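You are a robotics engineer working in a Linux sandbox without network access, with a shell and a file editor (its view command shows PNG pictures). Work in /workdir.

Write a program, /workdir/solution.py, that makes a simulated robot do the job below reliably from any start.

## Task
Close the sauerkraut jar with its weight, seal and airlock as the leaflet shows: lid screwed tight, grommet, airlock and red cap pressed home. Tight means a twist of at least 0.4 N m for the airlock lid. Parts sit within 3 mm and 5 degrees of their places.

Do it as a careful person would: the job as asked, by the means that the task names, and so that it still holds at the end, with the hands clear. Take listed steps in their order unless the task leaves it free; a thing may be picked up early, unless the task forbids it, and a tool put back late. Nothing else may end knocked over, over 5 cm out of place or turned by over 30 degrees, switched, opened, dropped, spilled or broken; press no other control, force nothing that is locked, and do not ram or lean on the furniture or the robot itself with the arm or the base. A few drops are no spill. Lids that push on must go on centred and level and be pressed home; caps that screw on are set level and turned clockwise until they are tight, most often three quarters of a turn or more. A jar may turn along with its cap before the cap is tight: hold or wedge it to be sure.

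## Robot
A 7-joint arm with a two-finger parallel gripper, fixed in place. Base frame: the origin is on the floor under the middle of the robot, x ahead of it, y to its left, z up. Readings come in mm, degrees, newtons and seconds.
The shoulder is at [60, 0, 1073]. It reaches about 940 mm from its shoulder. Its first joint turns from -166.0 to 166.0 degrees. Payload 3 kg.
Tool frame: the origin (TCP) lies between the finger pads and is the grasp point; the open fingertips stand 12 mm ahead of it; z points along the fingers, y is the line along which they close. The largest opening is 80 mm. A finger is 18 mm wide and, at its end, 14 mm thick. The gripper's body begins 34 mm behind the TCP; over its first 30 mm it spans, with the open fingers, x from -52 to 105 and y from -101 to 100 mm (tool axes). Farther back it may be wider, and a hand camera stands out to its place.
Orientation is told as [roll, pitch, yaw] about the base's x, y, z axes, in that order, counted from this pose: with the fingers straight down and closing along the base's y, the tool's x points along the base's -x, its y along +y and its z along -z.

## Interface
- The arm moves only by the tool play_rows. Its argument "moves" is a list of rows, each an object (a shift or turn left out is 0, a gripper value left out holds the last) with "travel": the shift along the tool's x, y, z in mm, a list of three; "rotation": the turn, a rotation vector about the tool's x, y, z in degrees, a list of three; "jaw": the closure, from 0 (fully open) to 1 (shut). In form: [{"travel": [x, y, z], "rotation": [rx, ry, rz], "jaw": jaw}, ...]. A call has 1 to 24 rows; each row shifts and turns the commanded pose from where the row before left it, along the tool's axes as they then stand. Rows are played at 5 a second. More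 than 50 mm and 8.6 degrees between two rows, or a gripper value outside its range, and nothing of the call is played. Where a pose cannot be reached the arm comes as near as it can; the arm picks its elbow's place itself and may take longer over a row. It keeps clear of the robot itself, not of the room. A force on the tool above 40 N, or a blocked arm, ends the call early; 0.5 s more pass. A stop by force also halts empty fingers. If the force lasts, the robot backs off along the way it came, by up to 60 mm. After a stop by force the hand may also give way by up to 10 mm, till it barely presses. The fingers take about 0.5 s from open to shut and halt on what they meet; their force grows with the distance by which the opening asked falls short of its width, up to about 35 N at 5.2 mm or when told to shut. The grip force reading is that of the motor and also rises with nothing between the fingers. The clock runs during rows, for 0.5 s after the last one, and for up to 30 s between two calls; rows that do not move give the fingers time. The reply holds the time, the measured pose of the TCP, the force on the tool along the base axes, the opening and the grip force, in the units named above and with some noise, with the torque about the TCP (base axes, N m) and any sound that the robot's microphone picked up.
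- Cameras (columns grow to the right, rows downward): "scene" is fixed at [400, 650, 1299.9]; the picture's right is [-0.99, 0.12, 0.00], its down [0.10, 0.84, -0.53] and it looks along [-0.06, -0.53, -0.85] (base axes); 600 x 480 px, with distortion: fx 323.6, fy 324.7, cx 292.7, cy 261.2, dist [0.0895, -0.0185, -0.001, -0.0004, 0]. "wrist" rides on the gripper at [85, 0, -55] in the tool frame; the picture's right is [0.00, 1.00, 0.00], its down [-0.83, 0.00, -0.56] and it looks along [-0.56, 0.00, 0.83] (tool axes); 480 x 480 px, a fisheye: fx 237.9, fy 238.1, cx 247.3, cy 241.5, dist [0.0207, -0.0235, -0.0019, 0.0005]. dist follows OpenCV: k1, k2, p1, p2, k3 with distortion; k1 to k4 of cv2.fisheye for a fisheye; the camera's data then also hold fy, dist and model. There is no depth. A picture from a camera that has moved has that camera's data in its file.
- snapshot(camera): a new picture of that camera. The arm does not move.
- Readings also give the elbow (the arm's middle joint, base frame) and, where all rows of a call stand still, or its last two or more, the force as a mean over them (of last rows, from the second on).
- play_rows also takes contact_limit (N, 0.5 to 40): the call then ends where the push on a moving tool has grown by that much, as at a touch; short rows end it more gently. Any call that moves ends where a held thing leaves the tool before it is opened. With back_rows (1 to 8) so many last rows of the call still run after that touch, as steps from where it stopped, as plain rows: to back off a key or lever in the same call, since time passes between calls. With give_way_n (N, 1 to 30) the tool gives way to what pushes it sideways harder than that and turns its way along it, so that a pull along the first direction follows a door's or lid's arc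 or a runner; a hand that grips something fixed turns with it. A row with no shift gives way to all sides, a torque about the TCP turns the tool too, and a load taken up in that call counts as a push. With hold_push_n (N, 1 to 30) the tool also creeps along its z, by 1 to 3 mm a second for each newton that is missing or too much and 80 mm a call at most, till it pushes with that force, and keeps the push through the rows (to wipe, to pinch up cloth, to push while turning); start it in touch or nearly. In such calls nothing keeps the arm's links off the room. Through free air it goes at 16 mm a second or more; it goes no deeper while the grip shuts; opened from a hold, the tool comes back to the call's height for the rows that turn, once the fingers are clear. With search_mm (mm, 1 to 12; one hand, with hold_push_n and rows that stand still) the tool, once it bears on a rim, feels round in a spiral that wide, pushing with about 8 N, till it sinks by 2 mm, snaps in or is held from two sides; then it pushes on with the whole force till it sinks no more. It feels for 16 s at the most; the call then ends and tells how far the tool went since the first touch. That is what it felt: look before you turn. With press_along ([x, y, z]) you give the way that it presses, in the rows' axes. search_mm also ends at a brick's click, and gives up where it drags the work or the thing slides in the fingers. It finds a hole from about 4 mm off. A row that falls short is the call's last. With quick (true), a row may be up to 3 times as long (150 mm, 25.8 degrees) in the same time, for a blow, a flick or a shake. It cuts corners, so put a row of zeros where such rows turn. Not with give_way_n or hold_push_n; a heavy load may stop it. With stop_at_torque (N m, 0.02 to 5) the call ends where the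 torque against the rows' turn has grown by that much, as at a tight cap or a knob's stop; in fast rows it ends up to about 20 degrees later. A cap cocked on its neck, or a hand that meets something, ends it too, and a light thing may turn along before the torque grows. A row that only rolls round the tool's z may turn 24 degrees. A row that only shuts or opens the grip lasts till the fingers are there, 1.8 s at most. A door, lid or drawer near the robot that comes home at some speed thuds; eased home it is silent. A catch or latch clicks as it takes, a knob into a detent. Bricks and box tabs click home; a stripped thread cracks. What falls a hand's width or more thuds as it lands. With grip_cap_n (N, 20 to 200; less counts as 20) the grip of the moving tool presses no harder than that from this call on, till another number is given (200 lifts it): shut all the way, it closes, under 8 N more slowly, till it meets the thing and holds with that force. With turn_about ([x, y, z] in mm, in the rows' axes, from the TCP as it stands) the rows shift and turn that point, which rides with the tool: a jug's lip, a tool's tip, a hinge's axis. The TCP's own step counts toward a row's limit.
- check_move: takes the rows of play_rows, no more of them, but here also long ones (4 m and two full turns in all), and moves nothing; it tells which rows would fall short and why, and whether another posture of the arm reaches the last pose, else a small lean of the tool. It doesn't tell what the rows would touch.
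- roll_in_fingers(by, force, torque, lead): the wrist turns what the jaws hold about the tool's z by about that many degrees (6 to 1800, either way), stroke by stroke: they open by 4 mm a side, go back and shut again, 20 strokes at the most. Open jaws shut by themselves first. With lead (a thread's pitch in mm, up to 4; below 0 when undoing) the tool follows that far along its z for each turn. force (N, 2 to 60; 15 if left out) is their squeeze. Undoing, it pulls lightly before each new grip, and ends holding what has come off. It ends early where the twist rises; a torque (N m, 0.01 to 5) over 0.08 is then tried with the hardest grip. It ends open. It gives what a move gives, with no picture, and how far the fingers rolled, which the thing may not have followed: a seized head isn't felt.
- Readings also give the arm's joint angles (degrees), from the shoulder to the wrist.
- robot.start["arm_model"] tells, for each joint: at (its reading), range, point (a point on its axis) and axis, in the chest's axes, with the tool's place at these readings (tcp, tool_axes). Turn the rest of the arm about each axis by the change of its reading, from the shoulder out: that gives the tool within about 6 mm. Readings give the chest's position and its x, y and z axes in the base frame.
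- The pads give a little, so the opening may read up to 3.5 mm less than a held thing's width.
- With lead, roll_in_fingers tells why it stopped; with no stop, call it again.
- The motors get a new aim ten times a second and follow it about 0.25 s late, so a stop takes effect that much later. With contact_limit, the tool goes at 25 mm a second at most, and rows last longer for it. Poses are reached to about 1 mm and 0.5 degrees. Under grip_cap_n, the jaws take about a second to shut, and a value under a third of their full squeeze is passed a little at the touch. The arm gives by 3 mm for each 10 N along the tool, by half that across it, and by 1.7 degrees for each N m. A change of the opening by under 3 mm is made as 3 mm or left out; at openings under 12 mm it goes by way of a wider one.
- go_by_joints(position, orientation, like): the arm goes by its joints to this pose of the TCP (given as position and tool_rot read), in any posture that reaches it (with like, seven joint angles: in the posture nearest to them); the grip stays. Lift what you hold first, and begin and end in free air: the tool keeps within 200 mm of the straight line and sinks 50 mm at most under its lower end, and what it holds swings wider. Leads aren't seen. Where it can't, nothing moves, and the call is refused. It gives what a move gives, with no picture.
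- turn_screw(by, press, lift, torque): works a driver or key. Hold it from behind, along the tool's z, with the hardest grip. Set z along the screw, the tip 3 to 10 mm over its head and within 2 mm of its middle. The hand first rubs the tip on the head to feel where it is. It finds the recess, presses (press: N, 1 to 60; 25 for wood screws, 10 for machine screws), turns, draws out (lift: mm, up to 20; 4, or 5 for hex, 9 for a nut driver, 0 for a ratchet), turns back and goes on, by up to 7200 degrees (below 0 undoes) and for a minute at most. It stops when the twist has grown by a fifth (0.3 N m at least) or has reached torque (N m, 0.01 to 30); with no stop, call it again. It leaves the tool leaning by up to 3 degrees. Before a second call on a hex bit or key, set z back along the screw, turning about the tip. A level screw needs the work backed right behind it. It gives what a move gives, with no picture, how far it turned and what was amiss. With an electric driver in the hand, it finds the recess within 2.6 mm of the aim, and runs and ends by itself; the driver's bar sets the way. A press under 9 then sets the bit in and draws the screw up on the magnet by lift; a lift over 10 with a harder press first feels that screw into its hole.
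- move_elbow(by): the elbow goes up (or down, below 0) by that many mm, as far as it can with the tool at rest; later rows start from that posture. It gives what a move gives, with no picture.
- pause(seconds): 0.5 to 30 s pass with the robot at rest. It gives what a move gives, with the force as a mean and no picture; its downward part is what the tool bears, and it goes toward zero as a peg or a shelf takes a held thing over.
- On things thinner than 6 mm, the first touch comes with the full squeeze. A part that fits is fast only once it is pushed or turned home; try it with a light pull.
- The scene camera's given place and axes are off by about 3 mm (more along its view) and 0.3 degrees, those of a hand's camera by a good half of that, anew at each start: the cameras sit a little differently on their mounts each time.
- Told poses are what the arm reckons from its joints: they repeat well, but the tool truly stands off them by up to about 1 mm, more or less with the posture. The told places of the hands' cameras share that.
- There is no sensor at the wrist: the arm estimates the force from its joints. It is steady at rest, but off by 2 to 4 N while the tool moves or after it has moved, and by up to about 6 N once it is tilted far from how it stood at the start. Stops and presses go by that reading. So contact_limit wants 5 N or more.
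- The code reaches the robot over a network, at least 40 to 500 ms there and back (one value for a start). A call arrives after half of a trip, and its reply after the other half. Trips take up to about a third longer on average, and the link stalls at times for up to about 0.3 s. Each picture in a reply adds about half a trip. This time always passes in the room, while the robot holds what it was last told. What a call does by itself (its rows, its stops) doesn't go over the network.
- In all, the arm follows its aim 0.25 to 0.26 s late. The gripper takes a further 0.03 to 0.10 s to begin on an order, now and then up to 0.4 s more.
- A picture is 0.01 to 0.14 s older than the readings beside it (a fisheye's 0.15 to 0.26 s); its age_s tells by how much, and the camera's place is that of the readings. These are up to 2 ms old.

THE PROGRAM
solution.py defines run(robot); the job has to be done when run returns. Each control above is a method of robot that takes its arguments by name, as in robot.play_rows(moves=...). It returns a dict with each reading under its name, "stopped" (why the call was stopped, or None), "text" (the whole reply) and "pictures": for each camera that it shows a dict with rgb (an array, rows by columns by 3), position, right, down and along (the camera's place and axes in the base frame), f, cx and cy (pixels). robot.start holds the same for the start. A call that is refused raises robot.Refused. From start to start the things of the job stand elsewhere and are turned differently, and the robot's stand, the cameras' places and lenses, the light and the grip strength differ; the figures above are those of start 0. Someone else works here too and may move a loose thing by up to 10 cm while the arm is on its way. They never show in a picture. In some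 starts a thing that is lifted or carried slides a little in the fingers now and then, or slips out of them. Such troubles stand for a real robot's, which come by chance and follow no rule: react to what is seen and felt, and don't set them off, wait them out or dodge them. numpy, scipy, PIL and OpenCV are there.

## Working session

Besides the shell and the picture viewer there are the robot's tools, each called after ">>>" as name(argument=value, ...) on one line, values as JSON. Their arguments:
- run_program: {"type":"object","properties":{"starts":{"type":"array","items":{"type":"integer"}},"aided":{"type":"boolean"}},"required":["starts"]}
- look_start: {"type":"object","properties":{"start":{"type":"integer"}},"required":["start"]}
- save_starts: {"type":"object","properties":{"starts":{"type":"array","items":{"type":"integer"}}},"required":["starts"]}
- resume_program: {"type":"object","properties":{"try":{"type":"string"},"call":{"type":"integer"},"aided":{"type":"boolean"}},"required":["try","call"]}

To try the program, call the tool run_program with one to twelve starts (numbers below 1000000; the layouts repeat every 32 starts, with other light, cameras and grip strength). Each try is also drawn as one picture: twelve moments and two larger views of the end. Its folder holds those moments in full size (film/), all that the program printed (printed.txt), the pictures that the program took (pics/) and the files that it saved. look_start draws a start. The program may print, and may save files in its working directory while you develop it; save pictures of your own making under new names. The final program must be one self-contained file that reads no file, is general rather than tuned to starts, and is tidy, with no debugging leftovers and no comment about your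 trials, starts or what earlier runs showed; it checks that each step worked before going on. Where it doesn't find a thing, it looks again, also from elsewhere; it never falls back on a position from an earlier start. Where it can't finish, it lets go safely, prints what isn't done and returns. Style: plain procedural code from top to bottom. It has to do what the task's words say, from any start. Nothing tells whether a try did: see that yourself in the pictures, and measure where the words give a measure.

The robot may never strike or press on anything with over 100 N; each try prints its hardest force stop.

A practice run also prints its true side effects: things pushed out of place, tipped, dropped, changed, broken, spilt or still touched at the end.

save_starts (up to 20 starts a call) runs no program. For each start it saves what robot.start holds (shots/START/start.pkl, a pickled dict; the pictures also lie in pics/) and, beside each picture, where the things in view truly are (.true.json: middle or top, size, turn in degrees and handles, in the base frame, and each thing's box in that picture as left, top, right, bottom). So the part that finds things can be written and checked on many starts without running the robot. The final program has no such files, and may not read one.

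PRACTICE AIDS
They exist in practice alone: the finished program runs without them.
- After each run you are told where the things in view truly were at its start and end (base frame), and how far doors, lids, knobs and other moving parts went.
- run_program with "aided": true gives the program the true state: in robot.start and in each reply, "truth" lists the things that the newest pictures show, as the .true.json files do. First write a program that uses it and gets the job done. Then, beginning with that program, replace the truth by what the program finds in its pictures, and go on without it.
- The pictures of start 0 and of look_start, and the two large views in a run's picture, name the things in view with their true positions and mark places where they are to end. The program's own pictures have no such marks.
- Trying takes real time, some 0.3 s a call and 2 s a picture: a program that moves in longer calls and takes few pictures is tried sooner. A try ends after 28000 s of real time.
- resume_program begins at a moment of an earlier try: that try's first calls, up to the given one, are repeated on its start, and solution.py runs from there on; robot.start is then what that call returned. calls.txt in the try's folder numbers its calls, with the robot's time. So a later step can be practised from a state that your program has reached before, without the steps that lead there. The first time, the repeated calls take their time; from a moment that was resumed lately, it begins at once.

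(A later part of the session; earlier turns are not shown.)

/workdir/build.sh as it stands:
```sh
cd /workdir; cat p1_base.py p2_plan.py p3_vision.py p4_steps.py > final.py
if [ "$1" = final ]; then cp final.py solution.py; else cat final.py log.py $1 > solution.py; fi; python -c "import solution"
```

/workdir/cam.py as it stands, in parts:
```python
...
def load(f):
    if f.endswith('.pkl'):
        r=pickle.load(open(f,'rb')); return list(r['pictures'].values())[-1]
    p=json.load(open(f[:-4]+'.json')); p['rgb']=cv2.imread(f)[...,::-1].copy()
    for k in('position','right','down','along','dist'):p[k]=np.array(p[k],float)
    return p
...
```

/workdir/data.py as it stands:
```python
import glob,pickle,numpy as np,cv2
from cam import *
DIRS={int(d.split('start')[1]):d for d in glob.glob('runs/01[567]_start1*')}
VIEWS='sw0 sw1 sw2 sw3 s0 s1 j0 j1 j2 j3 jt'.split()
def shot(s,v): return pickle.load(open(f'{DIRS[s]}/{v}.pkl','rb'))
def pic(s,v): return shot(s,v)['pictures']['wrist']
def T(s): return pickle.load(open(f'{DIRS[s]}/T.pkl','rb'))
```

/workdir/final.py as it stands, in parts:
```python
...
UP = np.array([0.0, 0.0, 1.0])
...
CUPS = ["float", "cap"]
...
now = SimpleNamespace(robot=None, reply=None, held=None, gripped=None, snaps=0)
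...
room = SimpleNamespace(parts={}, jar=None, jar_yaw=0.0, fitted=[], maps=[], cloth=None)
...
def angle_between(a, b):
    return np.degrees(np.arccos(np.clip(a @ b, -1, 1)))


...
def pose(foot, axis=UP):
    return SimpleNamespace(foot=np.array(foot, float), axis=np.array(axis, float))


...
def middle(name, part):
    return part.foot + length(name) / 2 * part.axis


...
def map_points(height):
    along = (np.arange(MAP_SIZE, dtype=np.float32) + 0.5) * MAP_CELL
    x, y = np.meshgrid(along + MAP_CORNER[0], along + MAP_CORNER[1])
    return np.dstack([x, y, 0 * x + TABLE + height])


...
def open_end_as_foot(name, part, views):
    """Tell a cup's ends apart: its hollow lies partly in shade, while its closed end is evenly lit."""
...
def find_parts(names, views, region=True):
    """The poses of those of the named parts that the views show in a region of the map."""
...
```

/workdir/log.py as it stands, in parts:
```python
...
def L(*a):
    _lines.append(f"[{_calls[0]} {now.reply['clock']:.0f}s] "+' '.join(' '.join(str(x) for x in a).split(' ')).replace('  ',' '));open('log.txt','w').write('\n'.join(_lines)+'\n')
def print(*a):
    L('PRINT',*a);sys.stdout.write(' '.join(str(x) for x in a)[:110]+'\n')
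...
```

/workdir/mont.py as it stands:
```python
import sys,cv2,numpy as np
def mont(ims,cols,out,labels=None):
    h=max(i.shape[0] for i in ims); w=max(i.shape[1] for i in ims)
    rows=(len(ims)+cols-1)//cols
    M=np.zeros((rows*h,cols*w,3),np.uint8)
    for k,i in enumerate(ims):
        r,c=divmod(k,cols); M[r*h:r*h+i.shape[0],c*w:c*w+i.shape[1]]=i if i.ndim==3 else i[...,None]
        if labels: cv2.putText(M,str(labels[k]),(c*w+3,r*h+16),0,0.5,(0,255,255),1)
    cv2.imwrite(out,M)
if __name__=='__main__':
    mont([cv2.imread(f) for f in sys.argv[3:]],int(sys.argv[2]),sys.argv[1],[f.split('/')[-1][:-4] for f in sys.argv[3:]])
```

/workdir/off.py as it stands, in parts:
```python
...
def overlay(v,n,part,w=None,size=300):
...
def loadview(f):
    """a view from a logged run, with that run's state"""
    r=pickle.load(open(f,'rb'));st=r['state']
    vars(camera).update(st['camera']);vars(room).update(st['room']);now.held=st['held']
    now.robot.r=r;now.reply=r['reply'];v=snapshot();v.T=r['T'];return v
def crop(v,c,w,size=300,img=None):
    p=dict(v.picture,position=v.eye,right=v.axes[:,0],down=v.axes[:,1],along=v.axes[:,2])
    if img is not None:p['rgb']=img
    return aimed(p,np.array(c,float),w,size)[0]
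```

```bash
cd /workdir && cat > t58.py <<'EOF'
from off import *
import re,glob,sys
def check(d,n,v,c):
    V=[loadview(f'{d}/v{k:03}.pkl') for k in(v-1,v)]
    ss=sorted(glob.glob(d+'/s[0-9]*.pkl'));st=pickle.load(open(ss[0],'rb'));room.maps,room.cloth=st[1],st[2]
    t=V[1].T[n];t0=time.time()
    p=find_parts([n],V,np.linalg.norm(map_points(0)-c,axis=-1)<170).get(n)
    if p is None:print(d[-3:],n,'NONE',t['tilt'],t['centre']);return
    sc=p.score
    if n in CUPS:p=open_end_as_foot(n,p,V)
    e=np.linalg.norm(middle(n,p)-t['centre']);a=angle_between(p.axis,UP)
    if e>2.5 or abs(a-t['tilt'])>6 or sys.argv[1]=='d':print(d[-3:],n,f'{sc:.2f} err {e:.1f} tilt {a:.0f}/{t["tilt"]} {time.time()-t0:.1f}s','BAD' if e>3 or abs(a-t['tilt'])>10 else '',flush=True)
if sys.argv[1]=='d':
    for d,n,v,c,tilt,yaw in sorted(pickle.load(open('tmp/drops.pkl','rb')),key=lambda r:(r[1],r[4])):
        if tilt>5 and c[2]<800:check(d,n,v,c)
else:
    k=0
    for d in sorted(glob.glob('runs/02[89]_*')):
        s=open(d+'/log.txt').read()
        for n in('weight','grommet','float','cap'):
            m=re.findall(r'found v(\d+) '+n+r' \S+ \[(.*?)\]',s)
            if m:check(d,n,int(m[-1][0]),np.array(m[-1][1].split(),float));k+=1
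    print(k,'checked')
EOF
OMP_NUM_THREADS=1 python t58.py d > tmp/a.txt 2>&1 & OMP_NUM_THREADS=1 python t58.py n > tmp/b.txt 2>&1; wait; cat tmp/a.txt; echo; cat tmp/b.txt
```

```text
161 cap 0.72 err 0.6 tilt 180/180 0.5s 
172 cap 0.84 err 1.0 tilt 180/180 0.4s 
180 cap 0.88 err 0.4 tilt 180/180 0.5s 
183 cap 0.87 err 1.0 tilt 180/180 0.5s 
171 float 0.86 err 0.4 tilt 90/89 0.5s 
172 float 0.86 err 1.0 tilt 90/89 0.5s 
183 float 0.87 err 0.6 tilt 90/89 0.4s 
164 float 0.83 err 1.3 tilt 90/90 0.6s 
169 float 0.84 err 1.3 tilt 90/90 0.5s 
178 float 0.86 err 1.8 tilt 90/90 0.5s 
164 grommet 0.85 err 0.9 tilt 58/57 0.8s 
183 grommet 0.78 err 0.8 tilt 58/57 0.7s 
161 grommet 0.68 err 0.5 tilt 90/90 2.3s 
172 grommet 0.69 err 0.6 tilt 90/90 1.9s 
180 grommet 0.16 err 100.0 tilt 58/180 2.6s BAD
169 lid NONE 142 [798.0, -203.0, 770.0]
161 lid 0.03 err 1.5 tilt 0/180 0.3s BAD
172 lid 0.03 err 1.5 tilt 0/180 0.4s BAD
178 lid 0.03 err 21.8 tilt 0/180 0.3s BAD
169 seal 0.82 err 1.1 tilt 14/14 0.4s 
178 seal 0.90 err 45.2 tilt 0/68 0.5s BAD
161 weight 0.89 err 4.8 tilt 6/9 0.7s BAD
169 weight 0.60 err 1.9 tilt 140/140 0.7s 
183 weight 0.85 err 3.5 tilt 140/140 0.7s BAD

184 weight 0.76 err 2.9 tilt 0/0 0.7s 
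75 checked
```

```bash
cd /workdir && sh build.sh
```

```text
(no output)
```

>>> run_program(starts=[194,163,192,206,189,185,186,187,188,190,191,198], aided=true)

```text
start 194: the program ran to its end; ended at 1022 s after 571 calls; force stops 0; side effects: none; picture: runs/038_start194/film.png
truly, at the start (base frame, mm): glass pickling weight middle [234.0, 489.0, 758.0], turned -85.0 degrees; jar seal middle [651.0, 554.0, 746.0], turned -59.0 degrees; airlock float middle [390.0, 312.0, 765.0], turned 95.0 degrees; airlock lid middle [868.0, 325.0, 758.0], turned -138.0 degrees; rubber grommet middle [601.0, 581.0, 750.0], turned -46.0 degrees; airlock body middle [653.0, 304.0, 757.0], turned 114.0 degrees; airlock cap middle [291.0, 630.0, 746.0], turned 75.0 degrees
truly, at the end (base frame, mm): glass pickling weight middle [493.0, 421.0, 884.0], turned -105.0 degrees; airlock lid middle [491.0, 421.0, 921.0], turned -43.0 degrees; rubber grommet middle [491.0, 421.0, 940.0], turned -66.0 degrees; airlock body middle [491.0, 421.0, 974.0], turned 58.0 degrees; airlock cap middle [491.0, 421.0, 1013.0], turned 45.0 degrees; sauerkraut jar middle [491.0, 421.0, 832.0], turned -49.0 degrees
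Trouble with the weight: stopped in row 5: the held thing left the tool; the commanded pose is now the measure
Trouble with the body: the body has moved
The jar is closed

start 163: the program ran to its end; ended at 878 s after 475 calls; force stops 0; side effects: none; picture: runs/038_start163/film.png
truly, at the start (base frame, mm): glass pickling weight middle [712.0, 412.0, 758.0], turned -155.0 degrees; jar seal middle [479.0, 425.0, 746.0], turned -128.0 degrees; airlock float middle [826.0, 107.0, 765.0], turned -133.0 degrees; airlock lid middle [644.0, -5.0, 758.0], turned -128.0 degrees; rubber grommet middle [813.0, -104.0, 749.0], turned -8.0 degrees; airlock body middle [801.0, 20.0, 757.0], turned 55.0 degrees; airlock cap middle [491.0, 277.0, 746.0], turned -122.0 degrees; sauerkraut jar middle [695.0, 150.0, 832.0], turned -90.0 degrees
truly, at the end (base frame, mm): glass pickling weight middle [695.0, 150.0, 884.0], turned -178.0 degrees; airlock lid middle [695.0, 150.0, 921.0], turned 63.0 degrees; rubber grommet middle [695.0, 150.0, 940.0], turned -2.0 degrees; airlock body middle [695.0, 150.0, 974.0], turned 115.0 degrees; airlock cap middle [695.0, 150.0, 1013.0], turned -137.0 degrees; sauerkraut jar middle [695.0, 150.0, 832.0], turned -95.0 degrees
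The jar is closed

start 192: the program ran to its end; ended at 882 s after 487 calls; force stops 0; side effects: none; picture: runs/038_start192/film.png
truly, at the start (base frame, mm): glass pickling weight middle [829.0, 187.0, 758.0], turned -85.0 degrees; jar seal middle [760.0, 427.0, 746.0], turned -129.0 degrees; airlock float middle [666.0, 476.0, 765.0], turned 8.0 degrees; airlock lid middle [648.0, -45.0, 758.0], turned -5.0 degrees; rubber grommet middle [722.0, 192.0, 749.0], turned -58.0 degrees; airlock body middle [736.0, 291.0, 760.0], turned 50.0 degrees; airlock cap middle [408.0, 347.0, 746.0], turned -100.0 degrees; sauerkraut jar middle [645.0, 200.0, 832.0], turned -90.0 degrees
truly, at the end (base frame, mm): glass pickling weight middle [645.0, 200.0, 884.0], turned -89.0 degrees; airlock lid middle [645.0, 200.0, 921.0], turned -166.0 degrees; rubber grommet middle [645.0, 200.0, 940.0], turned -59.0 degrees; airlock body middle [645.0, 200.0, 974.0], turned 174.0 degrees; airlock cap middle [645.0, 200.0, 1013.0], turned -116.0 degrees; sauerkraut jar middle [645.0, 200.0, 832.0], turned -95.0 degrees
The jar is closed

start 206: the program ran to its end; ended at 988 s after 552 calls; force stops 0; side effects: none; picture: runs/038_start206/film.png
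truly, at the start (base frame, mm): glass pickling weight middle [8.0, 681.0, 758.0], turned -169.0 degrees; jar seal middle [143.0, 551.0, 746.0], turned -59.0 degrees; airlock float middle [243.0, 770.0, 765.0], turned -74.0 degrees; airlock lid middle [362.0, 796.0, 758.0], turned 176.0 degrees; rubber grommet middle [237.0, 631.0, 749.0], turned -41.0 degrees; airlock body middle [500.0, 652.0, 757.0], turned -166.0 degrees; airlock cap middle [171.0, 797.0, 746.0], turned -91.0 degrees
truly, at the end (base frame, mm): airlock float middle [243.0, 770.0, 765.0], turned -74.0 degrees; airlock lid middle [350.0, 645.0, 921.0], turned -23.0 degrees; rubber grommet middle [350.0, 645.0, 941.0], turned -42.0 degrees; airlock body middle [349.0, 645.0, 975.0], turned 157.0 degrees; airlock cap middle [171.0, 797.0, 746.0], turned -91.0 degrees; sauerkraut jar middle [350.0, 645.0, 832.0], turned -5.0 degrees; drying block middle [510.0, 845.0, 752.0], turned 0.0 degrees
Trouble with the body: the body has moved
Trouble with the body: the fingers met something on their way to the body
Trouble with the body: the body has moved
Trouble with the body: there is no clear way
Trouble with the body: the body has moved
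Trouble with the body: the fingers met something on their way to the body
Trouble with the body: the body has moved
Trouble with the body: there is no clear way
Trouble with the body: the body has moved
Trouble with the body: the fingers met something on their way to the body
Trouble with the body: the body has moved
Not done: body, float, cap

start 189: the program ran to its end; ended at 893 s after 505 calls; force stops 0; side effects: none; picture: runs/038_start189/film.png
truly, at the start (base frame, mm): glass pickling weight middle [411.0, 282.0, 758.0], turned 19.0 degrees; jar seal middle [649.0, 547.0, 746.0], turned 145.0 degrees; airlock float middle [474.0, 588.0, 765.0], turned 172.0 degrees; airlock lid middle [664.0, 296.0, 758.0], turned 61.0 degrees; rubber grommet middle [565.0, 620.0, 749.0], turned -129.0 degrees; airlock body middle [684.0, 426.0, 757.0], turned 139.0 degrees; airlock cap middle [357.0, 631.0, 746.0], turned -139.0 degrees
truly, at the end (base frame, mm): airlock lid middle [491.0, 421.0, 921.0], turned -114.0 degrees; airlock body middle [491.0, 421.0, 974.0], turned -17.0 degrees; airlock cap middle [491.0, 421.0, 1013.0], turned -169.0 degrees; sauerkraut jar middle [491.0, 421.0, 832.0], turned -49.0 degrees
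The jar is closed

start 185: the program ran to its end; ended at 755 s after 478 calls; force stops 0; side effects: none; picture: runs/038_start185/film.png
truly, at the start (base frame, mm): glass pickling weight middle [753.0, 128.0, 758.0], turned -148.0 degrees; jar seal middle [769.0, 302.0, 746.0], turned -37.0 degrees; airlock float middle [438.0, 403.0, 765.0], turned -112.0 degrees; airlock lid middle [648.0, -199.0, 758.0], turned 179.0 degrees; rubber grommet middle [602.0, -101.0, 749.0], turned 123.0 degrees; airlock body middle [692.0, -31.0, 757.0], turned 74.0 degrees; airlock cap middle [655.0, 339.0, 746.0], turned 56.0 degrees
truly, at the end (base frame, mm): glass pickling weight middle [596.0, 99.0, 884.0], turned 177.0 degrees; airlock lid middle [595.0, 100.0, 921.0], turned 18.0 degrees; rubber grommet middle [595.0, 100.0, 940.0], turned 142.0 degrees; airlock body middle [595.0, 100.0, 974.0], turned -135.0 degrees; airlock cap middle [595.0, 100.0, 1013.0], turned 41.0 degrees; sauerkraut jar middle [595.0, 100.0, 832.0], turned -95.0 degrees
The jar is closed

start 186: the program ran to its end; ended at 930 s after 452 calls; force stops 0; side effects: none; picture: runs/038_start186/film.png
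truly, at the start (base frame, mm): glass pickling weight middle [440.0, 160.0, 758.0], turned 167.0 degrees; jar seal middle [754.0, 223.0, 746.0], turned 80.0 degrees; airlock float middle [658.0, 210.0, 765.0], turned 80.0 degrees; airlock lid middle [549.0, -131.0, 758.0], turned 157.0 degrees; rubber grommet middle [731.0, -46.0, 749.0], turned -78.0 degrees; airlock body middle [704.0, -206.0, 757.0], turned 63.0 degrees; airlock cap middle [627.0, 373.0, 746.0], turned 11.0 degrees; sauerkraut jar middle [595.0, 50.0, 832.0], turned -90.0 degrees
truly, at the end (base frame, mm): glass pickling weight middle [596.0, 51.0, 884.0], turned -168.0 degrees; airlock lid middle [595.0, 50.0, 921.0], turned -19.0 degrees; rubber grommet middle [595.0, 50.0, 940.0], turned -58.0 degrees; airlock body middle [595.0, 50.0, 974.0], turned 77.0 degrees; airlock cap middle [595.0, 50.0, 1013.0], turned 176.0 degrees; sauerkraut jar middle [595.0, 50.0, 832.0], turned -95.0 degrees
The jar is closed

start 187: the program ran to its end; ended at 841 s after 475 calls; force stops 0; side effects: none; picture: runs/038_start187/film.png
truly, at the start (base frame, mm): glass pickling weight middle [679.0, 290.0, 758.0], turned 38.0 degrees; jar seal middle [430.0, 354.0, 746.0], turned -173.0 degrees; airlock float middle [520.0, 218.0, 765.0], turned -102.0 degrees; airlock lid middle [520.0, -67.0, 758.0], turned 37.0 degrees; rubber grommet middle [777.0, 127.0, 749.0], turned 173.0 degrees; airlock body middle [636.0, -158.0, 757.0], turned 61.0 degrees; airlock cap middle [726.0, 61.0, 746.0], turned -139.0 degrees; sauerkraut jar middle [595.0, 100.0, 832.0], turned -90.0 degrees
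truly, at the end (base frame, mm): glass pickling weight middle [595.0, 98.0, 884.0], turned 19.0 degrees; airlock lid middle [595.0, 100.0, 921.0], turned -137.0 degrees; rubber grommet middle [595.0, 100.0, 940.0], turned 175.0 degrees; airlock body middle [595.0, 100.0, 974.0], turned 106.0 degrees; airlock cap middle [595.0, 100.0, 1013.0], turned -140.0 degrees; sauerkraut jar middle [595.0, 100.0, 832.0], turned -95.0 degrees
The jar is closed

start 188: the program ran to its end; ended at 775 s after 493 calls; force stops 0; side effects: none; picture: runs/038_start188/film.png
truly, at the start (base frame, mm): glass pickling weight middle [802.0, 235.0, 758.0], turned 98.0 degrees; jar seal middle [751.0, 80.0, 746.0], turned -132.0 degrees; airlock float middle [457.0, 376.0, 765.0], turned 81.0 degrees; airlock lid middle [554.0, -92.0, 758.0], turned -14.0 degrees; rubber grommet middle [721.0, 169.0, 749.0], turned -169.0 degrees; airlock body middle [659.0, -76.0, 757.0], turned -84.0 degrees; airlock cap middle [684.0, 351.0, 746.0], turned 68.0 degrees; sauerkraut jar middle [595.0, 100.0, 832.0], turned -90.0 degrees
truly, at the end (base frame, mm): glass pickling weight middle [596.0, 100.0, 884.0], turned 79.0 degrees; airlock lid middle [595.0, 100.0, 921.0], turned 168.0 degrees; rubber grommet middle [595.0, 100.0, 940.0], turned 168.0 degrees; airlock body middle [595.0, 100.0, 974.0], turned -65.0 degrees; airlock cap middle [595.0, 100.0, 1013.0], turned 58.0 degrees; sauerkraut jar middle [595.0, 100.0, 832.0], turned -94.0 degrees
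The jar is closed

start 190: the program ran to its end; ended at 761 s after 473 calls; force stops 0; side effects: none; picture: runs/038_start190/film.png
truly, at the start (base frame, mm): glass pickling weight middle [518.0, 275.0, 758.0], turned -101.0 degrees; jar seal middle [762.0, 172.0, 746.0], turned 40.0 degrees; airlock float middle [475.0, 368.0, 765.0], turned 21.0 degrees; airlock lid middle [646.0, -77.0, 758.0], turned -107.0 degrees; rubber grommet middle [746.0, -125.0, 749.0], turned -140.0 degrees; airlock body middle [755.0, 39.0, 757.0], turned -176.0 degrees; airlock cap middle [819.0, 433.0, 746.0], turned -175.0 degrees; sauerkraut jar middle [595.0, 100.0, 832.0], turned -90.0 degrees
truly, at the end (base frame, mm): glass pickling weight middle [595.0, 100.0, 884.0], turned -119.0 degrees; airlock lid middle [595.0, 100.0, 921.0], turned 77.0 degrees; rubber grommet middle [595.0, 100.0, 941.0], turned -140.0 degrees; airlock body middle [595.0, 100.0, 974.0], turned -39.0 degrees; airlock cap middle [595.0, 100.0, 1013.0], turned 109.0 degrees; sauerkraut jar middle [595.0, 100.0, 832.0], turned -94.0 degrees
The jar is closed

start 191: the program ran to its end; ended at 904 s after 508 calls; force stops 0; side effects: none; picture: runs/038_start191/film.png
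truly, at the start (base frame, mm): glass pickling weight middle [539.0, -297.0, 758.0], turned -145.0 degrees; jar seal middle [597.0, 0.0, 746.0], turned -55.0 degrees; airlock float middle [583.0, 88.0, 765.0], turned 120.0 degrees; airlock lid middle [700.0, -354.0, 758.0], turned 91.0 degrees; rubber grommet middle [873.0, -37.0, 749.0], turned 166.0 degrees; airlock body middle [798.0, -53.0, 757.0], turned 41.0 degrees; airlock cap middle [746.0, 175.0, 746.0], turned -156.0 degrees; sauerkraut jar middle [645.0, -150.0, 832.0], turned -90.0 degrees
truly, at the end (base frame, mm): glass pickling weight middle [645.0, -150.0, 884.0], turned -135.0 degrees; airlock lid middle [645.0, -150.0, 921.0], turned -141.0 degrees; rubber grommet middle [645.0, -150.0, 940.0], turned 150.0 degrees; airlock body middle [645.0, -150.0, 974.0], turned 85.0 degrees; airlock cap middle [645.0, -150.0, 1013.0], turned 174.0 degrees; sauerkraut jar middle [645.0, -150.0, 832.0], turned -95.0 degrees
The jar is closed

start 198: the program ran to its end; ended at 930 s after 563 calls; force stops 0; side effects: none; picture: runs/038_start198/film.png
truly, at the start (base frame, mm): glass pickling weight middle [740.0, 369.0, 758.0], turned 132.0 degrees; jar seal middle [786.0, 208.0, 746.0], turned 143.0 degrees; airlock float middle [648.0, 318.0, 765.0], turned 125.0 degrees; airlock lid middle [638.0, -138.0, 758.0], turned -121.0 degrees; rubber grommet middle [612.0, 26.0, 757.0], turned 90.0 degrees; airlock body middle [800.0, -203.0, 757.0], turned -74.0 degrees; airlock cap middle [560.0, 347.0, 746.0], turned -127.0 degrees; sauerkraut jar middle [595.0, 100.0, 832.0], turned -90.0 degrees
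truly, at the end (base frame, mm): glass pickling weight middle [594.0, 100.0, 884.0], turned 115.0 degrees; airlock lid middle [595.0, 100.0, 921.0], turned 80.0 degrees; rubber grommet middle [595.0, 100.0, 940.0], turned 108.0 degrees; airlock body middle [595.0, 100.0, 974.0], turned -55.0 degrees; airlock cap middle [595.0, 100.0, 1013.0], turned -172.0 degrees; sauerkraut jar middle [595.0, 100.0, 832.0], turned -91.0 degrees
Trouble with the body: stopped in row 6: the held thing left the tool; the commanded pose is now the measured 
Trouble with the cap: stopped in row 6: the held thing left the tool; the commanded pose is now the measured o
The jar is closed
```

```bash
cd /workdir; grep -h END runs/038_*/log.txt | cut -d' ' -f4- | tr -s ' ' | cut -c1-200; grep -cE "SHORT" runs/038_*/log.txt | tr '\n' ' '; echo; awk '/>> assemble body/,0' runs/038_start206/log.txt | grep -v " plan" | cut -c1-190 | head -60
```

```text
real 1127 cpu 98 snaps 3 weight[ 0 0 884]0 seal[ 0 -1 912]0 float[ -1 1 983]0 lid[ 0 0 921]0 grommet[ 0 0 940]0 body[ 0 0 974]0 cap[ 0 0 1013]0
real 1030 cpu 101 snaps 3 weight[ 1 -1 884]0 seal[ 0 0 912]0 float[ 0 0 983]0 lid[ 0 0 921]0 grommet[ 0 0 940]0 body[ 0 0 974]0 cap[ 0 0 1013]0
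real 1149 cpu 102 snaps 3 weight[ 1 1 884]0 seal[ 0 0 912]0 float[ 0 0 983]0 lid[ 0 0 921]0 grommet[ 0 0 940]0 body[ 0 0 974]0 cap[ 0 0 1013]0
real 1070 cpu 97 snaps 3 weight[ 0 -2 884]0 seal[ -1 0 912]0 float[ 1 0 983]0 lid[ 0 0 921]0 grommet[ 0 0 940]0 body[ 0 0 974]0 cap[ 0 0 1013]0
real 1035 cpu 98 snaps 3 weight[ 1 0 884]0 seal[ 0 1 912]0 float[ -3 -2 983]0 lid[ 0 0 921]0 grommet[ 0 0 940]0 body[ 0 0 974]0 cap[ 0 0 1013]0
real 1115 cpu 110 snaps 3 weight[ 1 0 884]0 seal[ 1 0 912]0 float[ 0 0 983]0 lid[ 0 0 921]0 grommet[ 0 0 941]0 body[ 0 0 974]0 cap[ 0 0 1013]0
real 1062 cpu 104 snaps 3 weight[ 0 0 884]0 seal[ -1 0 912]0 float[ 0 0 983]0 lid[ 0 0 921]0 grommet[ 0 0 941]0 body[ 0 0 974]0 cap[ 0 0 1013]0
real 1159 cpu 102 snaps 3 weight[ 0 0 884]0 seal[ 0 1 912]0 float[ -1 0 983]0 lid[ 0 0 921]0 grommet[ 0 0 940]0 body[ 0 0 974]0 cap[ 0 0 1013]0
real 1140 cpu 114 snaps 3 weight[ 0 0 884]0 seal[ 0 0 912]0 float[ -1 0 983]0 lid[ 0 0 921]0 grommet[ 0 0 940]0 body[ 0 0 974]0 cap[ 0 0 1013]0
real 1282 cpu 135 snaps 3 weight[ 2 0 884]0 seal[ 0 0 912]0 float[ 0 0 983]0 lid[ 0 0 921]0 grommet[ 0 0 940]0 body[ 0 0 974]0 cap[ 0 0 1013]0
real 1234 cpu 120 snaps 3 weight[ -1 0 884]0 seal[ 0 0 912]0 float[ 0 -2 983]0 lid[ 0 0 921]0 grommet[ 0 0 940]0 body[ 0 0 974]0 cap[ 0 0 1013]0
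real 1213 cpu 155 snaps 1 weight[ 0 1 884]0 seal[ 1 0 912]0 float[-107 125 765]0 lid[ 0 0 921]0 grommet[ 0 0 941]0 body[ -1 0 975]37 cap[-179 152 746]0
runs/038_start163/log.txt:0 runs/038_start185/log.txt:0 runs/038_start186/log.txt:0 runs/038_start187/log.txt:0 runs/038_start188/log.txt:0 runs/038_start189/log.txt:0 runs/038_start190/log.txt:0 runs/038_start191/log.txt:0 runs/038_start192/log.txt:0 runs/038_start194/log.txt:0 runs/038_start198/log.txt:0 runs/038_start206/log.txt:1 
[336 632s] >> assemble body
[348 656s]  found v46 body 0.56 [502. 652. 756.] err [ 1.6 0.3 -1. ] tilt 90.0/90
[350 662s] >> pick body
[355 672s]  fit pick body v47 score 0.38 moved [-1.3 -1.5 -0. ] 1.1deg err [ 0.1 -0.4 -1. ] tilt 90.0/90
[357 676s]  shut 32.4 33.9
[358 678s] >> put_on body
[364 688s]  fit see_held body v48 score 0.47 moved [ 1.3 -0. -1.9] 2.0deg err [-9.3 1.8 0. ] tilt 2.2/16
[364 688s]  held body slide [0. 0. 0.] 0.0deg 32.2 err [-9.  1.6 1.6] tilt 0.4/16
[368 696s]  . [344.1 646. 994.9] F [ 2. -1.3 -1.4] Tz -0.02 32.2 [ 11 -1 981] 16  STOP row 13: the force on the tool changed by as much as was ask
[368 696s] >> let_go body foot [ -0.2  0.1 200.9] err [-9.4 1.8 1.9] tilt 0.2/16 true [ 11 -1 981]
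[381 716s]  fit see_on_jar body v50 score 0.58 moved [ 11.  10.6 -21.3] 20.5deg err [ -0.5  7.5 -25. ] tilt 20.5/37
[381 716s]  fit see_on_jar body v50 score 0.49 moved [ 0.3 -0.1 -1. ] 0.4deg err [ -0.5  7.6 -26. ] tilt 20.8/37
[382 718s] >> pick body
[387 725s]  fit pick body v51 score 0.18 moved [-0.4 -0.5 -0. ] 0.0deg err [ -0.8  7.1 -26. ] tilt 20.8/37
[387 725s] PRINT Trouble with the body: the body has moved
[387 725s] >> back_off body
[398 743s]  fit see_on_jar body v53 score 0.61 moved [ 5.3  3.4 -16.3] 17.8deg err [ -4.8  3.2 -19.3] tilt 17.8/37
[398 743s]  fit see_on_jar body v53 score 0.62 moved [ 1.4 0.9 -1.2] 0.9deg err [ -3.8  3.5 -20.7] tilt 18.4/37
[399 745s] >> pick body
[404 752s]  fit pick body v54 score 0.45 moved [ 0. -2.2 0. ] 0.4deg err [ -3.8  1.7 -20.7] tilt 18.4/37
[405 755s]  . [340.6 648.3 983.4] F [ 0.4 1.3 -0.5] Tz -0.03 51.0 [ -1  0 975] 37  STOP row 8: the force on the tool changed by as much as was aske
[406 757s] PRINT Trouble with the body: the fingers met something on their way to the body
[406 757s] >> back_off body
[417 774s]  fit see_on_jar body v56 score 0.50 moved [ 5.1  3.7 -18. ] 17.2deg err [ -4.5  2.8 -20.9] tilt 17.2/37
[417 774s]  fit see_on_jar body v56 score 0.54 moved [ 1.  0.6 -0.8] 0.7deg err [ -3.9  3.2 -21.8] tilt 17.8/37
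[418 776s] >> pick body
[423 783s]  fit pick body v57 score 0.20 moved [ 0.  3.7 -0. ] 0.1deg err [ -3.9  6.9 -21.8] tilt 17.8/37
[423 783s] PRINT Trouble with the body: the body has moved
[423 783s] >> back_off body
[434 801s]  fit see_on_jar body v59 score 0.60 moved [ 4.7  3.3 -16.9] 17.4deg err [ -5.1  3.3 -19.9] tilt 17.4/37
[434 801s]  fit see_on_jar body v59 score 0.61 moved [ 1.  0.2 -1.3] 0.5deg err [ -4.4  3.3 -21.2] tilt 17.8/37
[435 803s] >> shove body
[435 803s] PRINT Trouble with the body: there is no clear way
[435 803s] >> back_off body
[445 818s]  fit see_on_jar body v61 score 0.61 moved [ 5.2  3.5 -17.5] 17.5deg err [ -4.7  3.4 -20.4] tilt 17.5/37
[445 818s]  fit see_on_jar body v61 score 0.61 moved [ 0.6 0.8 -1.7] 0.6deg err [ -4.1  3.8 -22.1] tilt 17.6/37
[446 820s] >> pick body
[451 827s]  fit pick body v62 score 0.23 moved [-0.1 3.7 -0. ] 0.1deg err [ -4.1  7.6 -22.1] tilt 17.6/37
[451 827s] PRINT Trouble with the body: the body has moved
[451 827s] >> back_off body
[462 846s]  fit see_on_jar body v64 score 0.47 moved [ 4.4  3.5 -16.9] 16.7deg err [ -4.7  2.6 -19.7] tilt 16.7/37
[462 846s]  fit see_on_jar body v64 score 0.60 moved [ 1.4 1.1 -1.5] 1.0deg err [ -4.1  3.7 -21.4] tilt 17.7/37
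[463 847s] >> pick body
[468 855s]  fit pick body v65 score 0.48 moved [ 0.1 -2.4 -0. ] 0.4deg err [ -4.  1.6 -21.4] tilt 17.7/37
[469 858s]  . [341.3 648.3 983.8] F [-0.1 0.2 -0.3] Tz 0.05 51.0 [ -1  0 975] 38  STOP row 7: the force on the tool changed by as much as was aske
[470 859s] PRINT Trouble with the body: the fingers met something on their way to the body
[470 859s] >> back_off body
[481 877s]  fit see_on_jar body v67 score 0.59 moved [ 5.5  3.6 -18. ] 17.5deg err [ -4.4  3.5 -20.9] tilt 17.5/37
[481 877s]  fit see_on_jar body v67 score 0.58 moved [ 1.4 1.8 -1.9] 1.5deg err [ -3.3  4.3 -23. ] tilt 18.1/37
[482 878s] >> pick body
[487 886s]  fit pick body v68 score 0.22 moved [-0.7 2.5 -0. ] 0.2deg err [ -4.  6.8 -23. ] tilt 18.1/37
[487 886s] PRINT Trouble with the body: the body has moved
[487 886s] >> back_off body
[498 904s]  fit see_on_jar body v70 score 0.61 moved [ 5.4  3.5 -18.1] 17.5deg err [ -4.4  3.3 -21.1] tilt 17.5/37
[498 904s]  fit see_on_jar body v70 score 0.59 moved [ 0.8 1.1 -1.1] 0.9deg err [ -3.7  3.7 -22.3] tilt 17.7/37
[499 905s] >> shove body
[499 905s] PRINT Trouble with the body: there is no clear way
[499 905s] >> back_off body
[509 920s]  fit see_on_jar body v72 score 0.59 moved [ 10.8 10.6 -22.1] 19.9deg err [ -0.4  8. -25.6] tilt 19.9/37
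[509 920s]  fit see_on_jar body v72 score 0.50 moved [ 1. -0.6 0.3] 1.2deg err [ -0.2  7.7 -25.5] tilt 20.9/37
```

```bash
cd /workdir && awk '/>> assemble float/,0' runs/038_start189/log.txt | grep -v " plan" | cut -c1-170; awk '/>> pick body/,/>> let_go body/' runs/038_start206/log.txt | head -12 | cut -c1-200;  grep SHORT runs/038_start206/log.txt; sed -n 355,366p runs/038_start206/calls.txt | cut -c1-150; cat > t57.py <<'EOF'
from off import *
ims=[]
for f in('runs/038_start206/v048.pkl',):
    v=loadview(f);ims.append(v.picture['rgb'][...,::-1]);p=pose(v.tool[0]+v.tool[1]@now.held.foot,v.tool[1]@now.held.axis)
    ims.append(overlay(v,'body',p,150,480));print(now.held,v.T['body'])
v=loadview('runs/038_start206/v050.pkl');ims.append(crop(v,v.T['body']['centre'],200,480))
cv2.imwrite('tmp/m.png',np.hstack(ims))
EOF
python t57.py
```

```text
[389 696s] >> assemble float
[401 718s]  found v55 float 0.78 [474. 588. 765.] err [-0.5 0.3 0.5] tilt 0.0/0
[401 718s]  ends float kept err [-0.5 0.3 0.5] tilt 0.0/0
[403 722s] >> pick float
[408 731s]  fit pick float v56 score 0.91 moved [-0.2 0.1 -0.1] 0.0deg err [-0.7 0.4 0.4] tilt 0.0/0
[410 735s]  shut 20.7 36.1
[412 737s]  fit see_held float v57 score 0.96 moved [-0.9 0.9 -1.5] 1.1deg err [-0.2 0.7 -1. ] tilt 1.1/0
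[413 739s] >> put_on float
[419 747s]  fit see_held float v58 score 0.95 moved [-0.4 0.8 -1.2] 0.3deg err [-0.9 0.8 -0.6] tilt 0.7/0
[419 747s]  held float slide [0. 0. 0.] 0.0deg 20.7 err [-0.4 0.2 0.8] tilt 0.4/0
[424 758s]  . [ 490.6 420.9 1028.5] F [0.7 1.4 1.3] Tz 0.11 20.7 [  0  0 1002] 0  STOP row 4: the force on the tool changed by as much as was aske
[424 758s] >> let_go float foot [ -0.9  0. 237.6] err [-0.4 -0.3 0.6] tilt 0.3/0 true [  0  0 1002]
[437 776s]  fit see_on_jar float's top v60 score 0.81 moved [-0.4 -0.2 -0.6] 0.0deg 
[437 776s]  fit see_on_jar float's top v60 score 0.81 moved [ 0. 0. -0.] 0.0deg 
[437 776s] >> assemble cap
[449 799s]  found v62 cap 0.94 [357. 631. 746.] err [ 0. -0.4 0.4] tilt 0.0/0
[449 799s]  ends cap kept err [ 0. -0.4 0.4] tilt 0.0/0
[451 803s] >> pick cap
[457 816s]  fit pick cap v63 score 0.89 moved [-0.2 -0.2 -0.1] 0.0deg err [-0.2 -0.6 0.3] tilt 0.0/0
[459 820s]  shut 38.3 35.8
[461 822s]  fit see_held cap v64 score 0.80 moved [-0.5 0.3 -0.6] 2.3deg err [-0.8 -0.2 -1.2] tilt 2.3/0
[462 824s] >> put_on cap
[468 834s]  fit see_held cap v65 score 0.64 moved [-0.2 0.4 -0. ] 2.5deg err [ 0.1 0.1 -0.5] tilt 2.4/0
[468 834s]  held cap slide [0. 0. 0.] 0.0deg 38.3 err [ 0.2 -0.3 -0.3] tilt 0.2/0
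[472 841s]  . [ 491.4 421.3 1020.5] F [ 1. -0.1 0.5] Tz 0.05 38.3 [  1  0 1014] 0  STOP row 11: the force on the tool changed by as much as was ask
[472 841s] >> let_go cap foot [ 0.2  0.3 267.2] err [-0.4 -0. -0.3] tilt 0.1/0 true [  1  0 1014]
[485 860s]  fit see_on_jar cap v67 score 0.83 moved [ 0.8 -0.3 1.1] 5.2deg err [-0.1 -0.1 0.1] tilt 5.2/0
[485 860s]  fit see_on_jar cap v67 score 0.83 moved [ 0. -0.1 0.1] 1.0deg err [-0.1 -0.1 0.1] tilt 6.2/0
[485 860s] >> press_home cap
[488 864s]  shut 0.0 26.1
[490 868s]  . [ 491.3 420.6 1032.8] F [ 0.8 -0.3 1.5] Tz -0.09 0.0 [  1  0 1014] 0  STOP row 8: the force on the tool changed by as much as was aske
[491 870s]  . [ 491.5 420.9 1032.4] F [-0.2 -1.6 13.6] Tz 0.12 0.0 [  1  0 1014] 0 {'hold_push_n': 12} 
[492 873s]  . [ 491.1 420.4 1030.9] F [ 0.7 -0.6 16.7] Tz 0.05 0.0 [  1  0 1013] 0 {'hold_push_n': 18} HEARD snap 
[493 875s]  . [ 490.6 420.1 1031.2] F [1.5 0.3 1.1] Tz 0.06 0.0 [  0  0 1013] 0 {'hold_push_n': 2} 
[505 893s]  fit see_on_jar cap v69 score 0.86 moved [ 0.5 -0.1 -0.2] 5.6deg err [ 0.4 -0. -0.2] tilt 5.6/0
[505 893s]  fit see_on_jar cap v69 score 0.86 moved [ 0.1 -0.  0. ] 1.0deg err [ 0.4 0. -0.2] tilt 6.6/0
[505 893s] PRINT The jar is closed
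[505 893s] END real 1115 cpu 110 snaps 3 weight[ 1  0 884]0 seal[ 1  0 912]0 float[ 0  0 983]0 lid[ 0  0 921]0 grommet[ 0  0 941]0 body[ 0  0 974]0 cap[  0  0 1013]0
[350 662s] >> pick body
[355 672s]  fit pick body v47 score 0.38 moved [-1.3 -1.5 -0. ] 1.1deg err [ 0.1 -0.4 -1. ] tilt 90.0/90
[357 676s]  shut 32.4 33.9
[358 678s] >> put_on body
[360 682s]  plan 0.6s n=9 cost 5 gap 24 slant 83 joints False [ 75. 37.  8. 96. -93. 84. -48.]
[364 688s]  fit see_held body v48 score 0.47 moved [ 1.3 -0. -1.9] 2.0deg err [-9.3 1.8 0. ] tilt 2.2/16
[364 688s]  held body slide [0. 0. 0.] 0.0deg 32.2 err [-9.  1.6 1.6] tilt 0.4/16
[368 696s]  . [344.1 646. 994.9] F [ 2. -1.3 -1.4] Tz -0.02 32.2 [ 11 -1 981] 16  STOP row 13: the force on the tool changed by as much as was ask
[368 696s] >> let_go body foot [ -0.2  0.1 200.9] err [-9.4 1.8 1.9] tilt 0.2/16 true [ 11 -1 981]
[382 718s] >> pick body
[387 725s]  fit pick body v51 score 0.18 moved [-0.4 -0.5 -0. ] 0.0deg err [ -0.8  7.1 -26. ] tilt 20.8/37
[387 725s] PRINT Trouble with the body: the body has moved
[222 448s]  SHORT [352.5 645.8 962.5] [352.1, 644.6, 957.6] [70.2, 34.7, -5.8, 85.6, 3.8, 60.2, 38.3]
355 672.0 s snapshot
356 674.9 s play_rows
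357 676.5 s play_rows
358 678.5 s play_rows
359 679.9 s play_rows
360 682.0 s play_rows
361 685.9 s play_rows
362 687.1 s play_rows
363 688.4 s pause
364 688.7 s snapshot
365 690.0 s play_rows
366 691.0 s play_rows
namespace(foot=array([-52.6 ,   0.  ,  14.29]), axis=array([ 0.99, -0.  , -0.13])) {'name': 'airlock body', 'centre': [361.0, 643.0, 1019.0], 'size': [34.0, 34.0, 84.0], 'yaw': 158.0, 'tilt': 16, 'foot_top_z': [973.0, 1065.0]}
```

View /workdir/tmp/m.png

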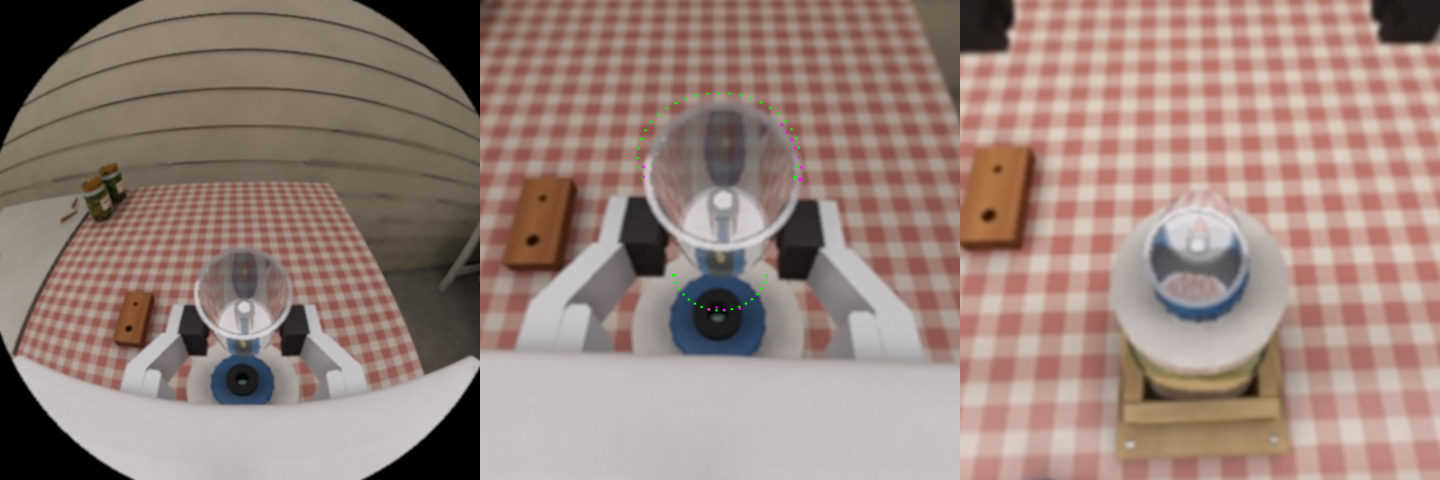

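```bash
cd /workdir && cat > t59.py <<'EOF'
import re,glob,numpy as np,sys
R={}
for d in sorted(sum([glob.glob(f'runs/{p}_*') for p in sys.argv[1:]],[])):
    try:L=open(d+'/log.txt').read().split('\n')
    except:continue
    for i,l in enumerate(L):
        m=re.search(r'held (\w+) slide \[(.*?)\] (\S+)deg (\S+) err \[(.*?)\] tilt (\S+)/(\d+)',l)
        if m:
            s=np.array(m[2].split(),float);e=np.array(m[5].split(),float)
            if np.linalg.norm(s)>2.5 or float(m[3])>3 or np.linalg.norm(e)>2.6 or abs(float(m[6])-int(m[7]))>3.5:print(d[5:8],d[-3:],re.search(r'score \S+',L[i-1])[0],l[l.index('held'):])
        m=re.search(r'let_go (\w+) foot \[(.*?)\] err \[(.*?)\]',l)
        if m:
            f=np.array(m[2].split(),float)
            if f[2]>100:R.setdefault(m[1],[]).append(f[2])
for n,v in R.items():print(n,np.sort(v))
EOF
python t59.py 027 028 029 038; awk '/>> let_go float/,0' runs/038_start188/log.txt | grep -v " plan" | cut -c1-170
```

```text
027 135 score 0.71 held weight slide [-0.6 0.8 -2.6] 0.2deg 21.3 err [ 1.3 -0.2 5.1] tilt 0.2/0
028 165 score 0.29 held body slide [0. 0. 0.] 0.0deg 33.1 err [-0.  1.4 1.4] tilt 0.4/4
028 165 score 0.80 held cap slide [-0.5 0.1 2.6] 2.3deg 38.8 err [-0.4 -0.1 -2. ] tilt 2.3/0
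029 171 score 0.92 held cap slide [-0.2 0.  3. ] 0.6deg 38.0 err [ 0.6 -0.5 -0.7] tilt 0.7/0
029 175 score 0.66 held weight slide [-0.3 -0.  6.5] 1.5deg 21.3 err [ 2.  1.4 -4.9] tilt 1.5/2
029 175 score 0.33 held grommet slide [0. 0. 0.] 0.0deg 13.8 err [-0.6 1.5 -2.3] tilt 0.1/2
029 175 score 0.41 held body slide [0. 0. 0.] 0.0deg 32.4 err [-0.5 -0.7 3.2] tilt 0.0/1
029 176 score 0.81 held weight slide [-0.2 -0.1 11.5] 1.7deg 21.1 err [ 0.  -0.3 -10.3] tilt 1.6/0
029 179 score 0.74 held weight slide [-0.7 -0.2 3.4] 0.8deg 21.1 err [-0.5 0.5 1.3] tilt 0.9/0
029 183 score 0.69 held weight slide [-1.7 0.2 0.5] 5.2deg 21.1 err [1.7 0.4 0.8] tilt 5.1/0
038 185 score 0.68 held weight slide [ 0.1 -0.2 2.7] 2.7deg 21.2 err [ 0.4 0.3 -1.7] tilt 2.9/0
038 186 score 0.45 held cap slide [ 0.8 0.3 -2.4] 2.9deg 38.5 err [ 1.1 -0.5 2.2] tilt 3.0/0
038 190 score 0.92 held seal slide [-0.8 0.7 0.5] 3.5deg 7.4 err [0.7 1.1 0.9] tilt 3.7/4
038 192 score 0.72 held weight slide [-0.8 -0.1 -2.3] 0.8deg 21.3 err [ 0.7 -0.1 3.1] tilt 0.8/0
038 194 score 0.67 held weight slide [-0.4 -0.  2.6] 1.0deg 21.1 err [-0.3 -0.1 1.5] tilt 1.2/0
038 206 score 0.73 held weight slide [0. 0. 0.] 0.0deg 21.4 err [ 2.3 -0.2 1.7] tilt 0.4/0
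038 206 score 0.16 held grommet slide [0. 0. 0.] 0.0deg 13.0 err [ 2.5 0.4 -1. ] tilt 0.2/0
038 206 score 0.47 held body slide [0. 0. 0.] 0.0deg 32.2 err [-9.  1.6 1.6] tilt 0.4/16
weight [119.3 121.1 124.9 126.5 126.7 126.8 126.8 127.1 127.1 127.1 127.1 127.2
 127.2 127.2 127.3 127.3 127.3 127.3 127.3 127.4 127.4 127.4 127.5 127.6
 127.6 127.6 127.6 127.6 127.7 127.7 127.7 127.8 127.8 127.9 128.  128.
 128.7 129.6 130.4]
seal [164.  164.4 164.4 165.8 165.9 166.  166.1 166.1 166.3 166.5 166.6 166.7
 166.7 167.1 167.3 167.3 167.5 167.6 167.8 167.9 168.1 168.3 168.4 168.4
 168.8 171.4 171.6 172.  172.1 172.1 172.5 172.7 172.7 173.  173.1 173.2
 175.3]
lid [170.6 170.9 170.9 171.  171.1 171.2 171.2 171.2 171.3 171.3 171.4 171.4
 171.5 171.5 171.5 171.5 171.5 171.5 171.5 171.6 171.6 171.6 171.6 171.7
 171.8 171.9 171.9 171.9 172.  172.  172.1 172.1 172.4 172.5 172.8 172.9
 173. ]
grommet [190.6 190.7 190.7 190.8 190.8 191.  191.2 191.3 191.3 191.5 191.5 191.5
 191.6 191.7 191.7 191.7 191.7 191.7 191.7 191.7 191.8 192.  192.  192.1
 192.1 192.2 192.2 192.2 192.2 192.2 192.3 192.7 192.9 193.1 193.5 194.8]
body [192.5 193.1 193.3 193.4 193.5 193.5 193.6 193.6 193.6 193.6 193.7 193.8
 193.9 193.9 194.  194.  194.  194.1 194.1 194.2 194.2 194.2 194.3 194.4
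 194.4 194.4 194.5 194.7 194.8 194.9 194.9 195.1 195.9 196.1 196.7 200.9]
float [234.2 234.6 234.7 234.9 234.9 235.  235.  235.1 235.2 235.2 235.3 235.4
 235.4 235.5 235.5 235.6 235.7 235.8 235.8 235.9 235.9 236.  236.1 236.2
 237.  237.2 237.6 237.6 237.7 237.7 237.8 238.  238.1 238.3 238.4]
cap [265.6 266.2 266.4 266.5 266.5 266.5 266.7 266.7 266.8 266.9 266.9 266.9
 267.  267.  267.  267.  267.1 267.1 267.1 267.2 267.2 267.2 267.2 267.2
 267.3 267.3 267.3 267.4 267.4 267.4 267.5 267.6 267.6 267.7 269.7]
[411 646s] >> let_go float foot [ 0.3  0. 238.3] err [-0. -0.8 0.3] tilt 0.1/0 true [  1  0 1003]
[424 663s]  fit see_on_jar float's top v57 score 0.83 moved [-0.3 -1.6 -0.1] 0.0deg 
[424 663s]  fit see_on_jar float's top v57 score 0.83 moved [ 0. -0. 0.] 0.0deg 
[424 663s] >> assemble cap
[436 686s]  found v59 cap 0.88 [685. 350. 746.] err [ 0.6 -0.8 -0.1] tilt 0.0/0
[436 686s]  ends cap kept err [ 0.6 -0.8 -0.1] tilt 0.0/0
[438 690s] >> pick cap
[444 702s]  fit pick cap v60 score 0.90 moved [ 0.  0.6 -0.1] 0.0deg err [ 0.6 -0.2 -0.2] tilt 0.0/0
[446 706s]  shut 38.5 41.3
[448 708s]  fit see_held cap v61 score 0.79 moved [0.2 0.1 0.1] 2.1deg err [ 1.1 0.2 -1. ] tilt 2.1/0
[449 710s] >> put_on cap
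[455 718s]  fit see_held cap v62 score 0.57 moved [0.4 0.1 0.1] 2.4deg err [ 0.6 -0.2 -0. ] tilt 2.4/0
[455 718s]  held cap slide [0. 0. 0.] 0.0deg 38.5 err [-0.2 -0.3 -0. ] tilt 0.2/0
[459 724s]  . [ 595.1  99.6 1021.4] F [0.7 1.4 1.8] Tz 0.0 38.5 [  0  0 1014] 0  STOP row 11: the force on the tool changed by as much as was ask
[459 724s] >> let_go cap foot [ -0.4  0.4 266.9] err [ 0.2 -0.4 -0.6] tilt 0.2/0 true [  0  0 1014]
[472 741s]  fit see_on_jar cap v64 score 0.80 moved [-0.1 0.1 1.1] 3.8deg err [ 0.1 -0.4 0. ] tilt 3.8/0
[472 741s]  fit see_on_jar cap v64 score 0.80 moved [ 0.1 -0.  0. ] 0.8deg err [ 0.1 -0.5 0.1] tilt 4.6/0
[472 741s] >> press_home cap
[475 745s]  shut 0.0 27.7
[477 748s]  . [ 595.7  99.1 1033.4] F [-1.4 2.1 -0.3] Tz 0.04 0.0 [  0  0 1014] 0  STOP row 8: the force on the tool changed by as much as was aske
[478 751s]  . [ 596.  99.1 1033. ] F [ 0.2 2.9 13. ] Tz 0.01 0.0 [  0  0 1014] 0 {'hold_push_n': 12} 
[479 753s]  . [ 596.2  98.9 1032.9] F [-0.8 2.7 18.6] Tz 0.0 0.0 [  1  0 1014] 0 {'hold_push_n': 18} 
[480 755s]  . [ 595.7  98.9 1031.8] F [-0.1 2.1 24.4] Tz 0.05 0.0 [  0  0 1013] 0 {'hold_push_n': 24} HEARD snap 
[481 757s]  . [ 595.5  98.7 1032.3] F [0.1 2.1 1.8] Tz -0.06 0.0 [  0  0 1013] 0 {'hold_push_n': 2} 
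[493 775s]  fit see_on_jar cap v66 score 0.77 moved [-0.4 0. -0.5] 3.5deg err [ 0.1 -0.3 -0.6] tilt 3.5/0
[493 775s]  fit see_on_jar cap v66 score 0.76 moved [-0. -0.2 0. ] 1.0deg err [ 0.1 -0.4 -0.5] tilt 4.5/0
[493 775s] PRINT The jar is closed
[493 775s] END real 1035 cpu 98 snaps 3 weight[ 1  0 884]0 seal[ 0  1 912]0 float[ -3 -2 983]0 lid[ 0  0 921]0 grommet[ 0  0 940]0 body[ 0  0 974]0 cap[  0  0 1013]0
```

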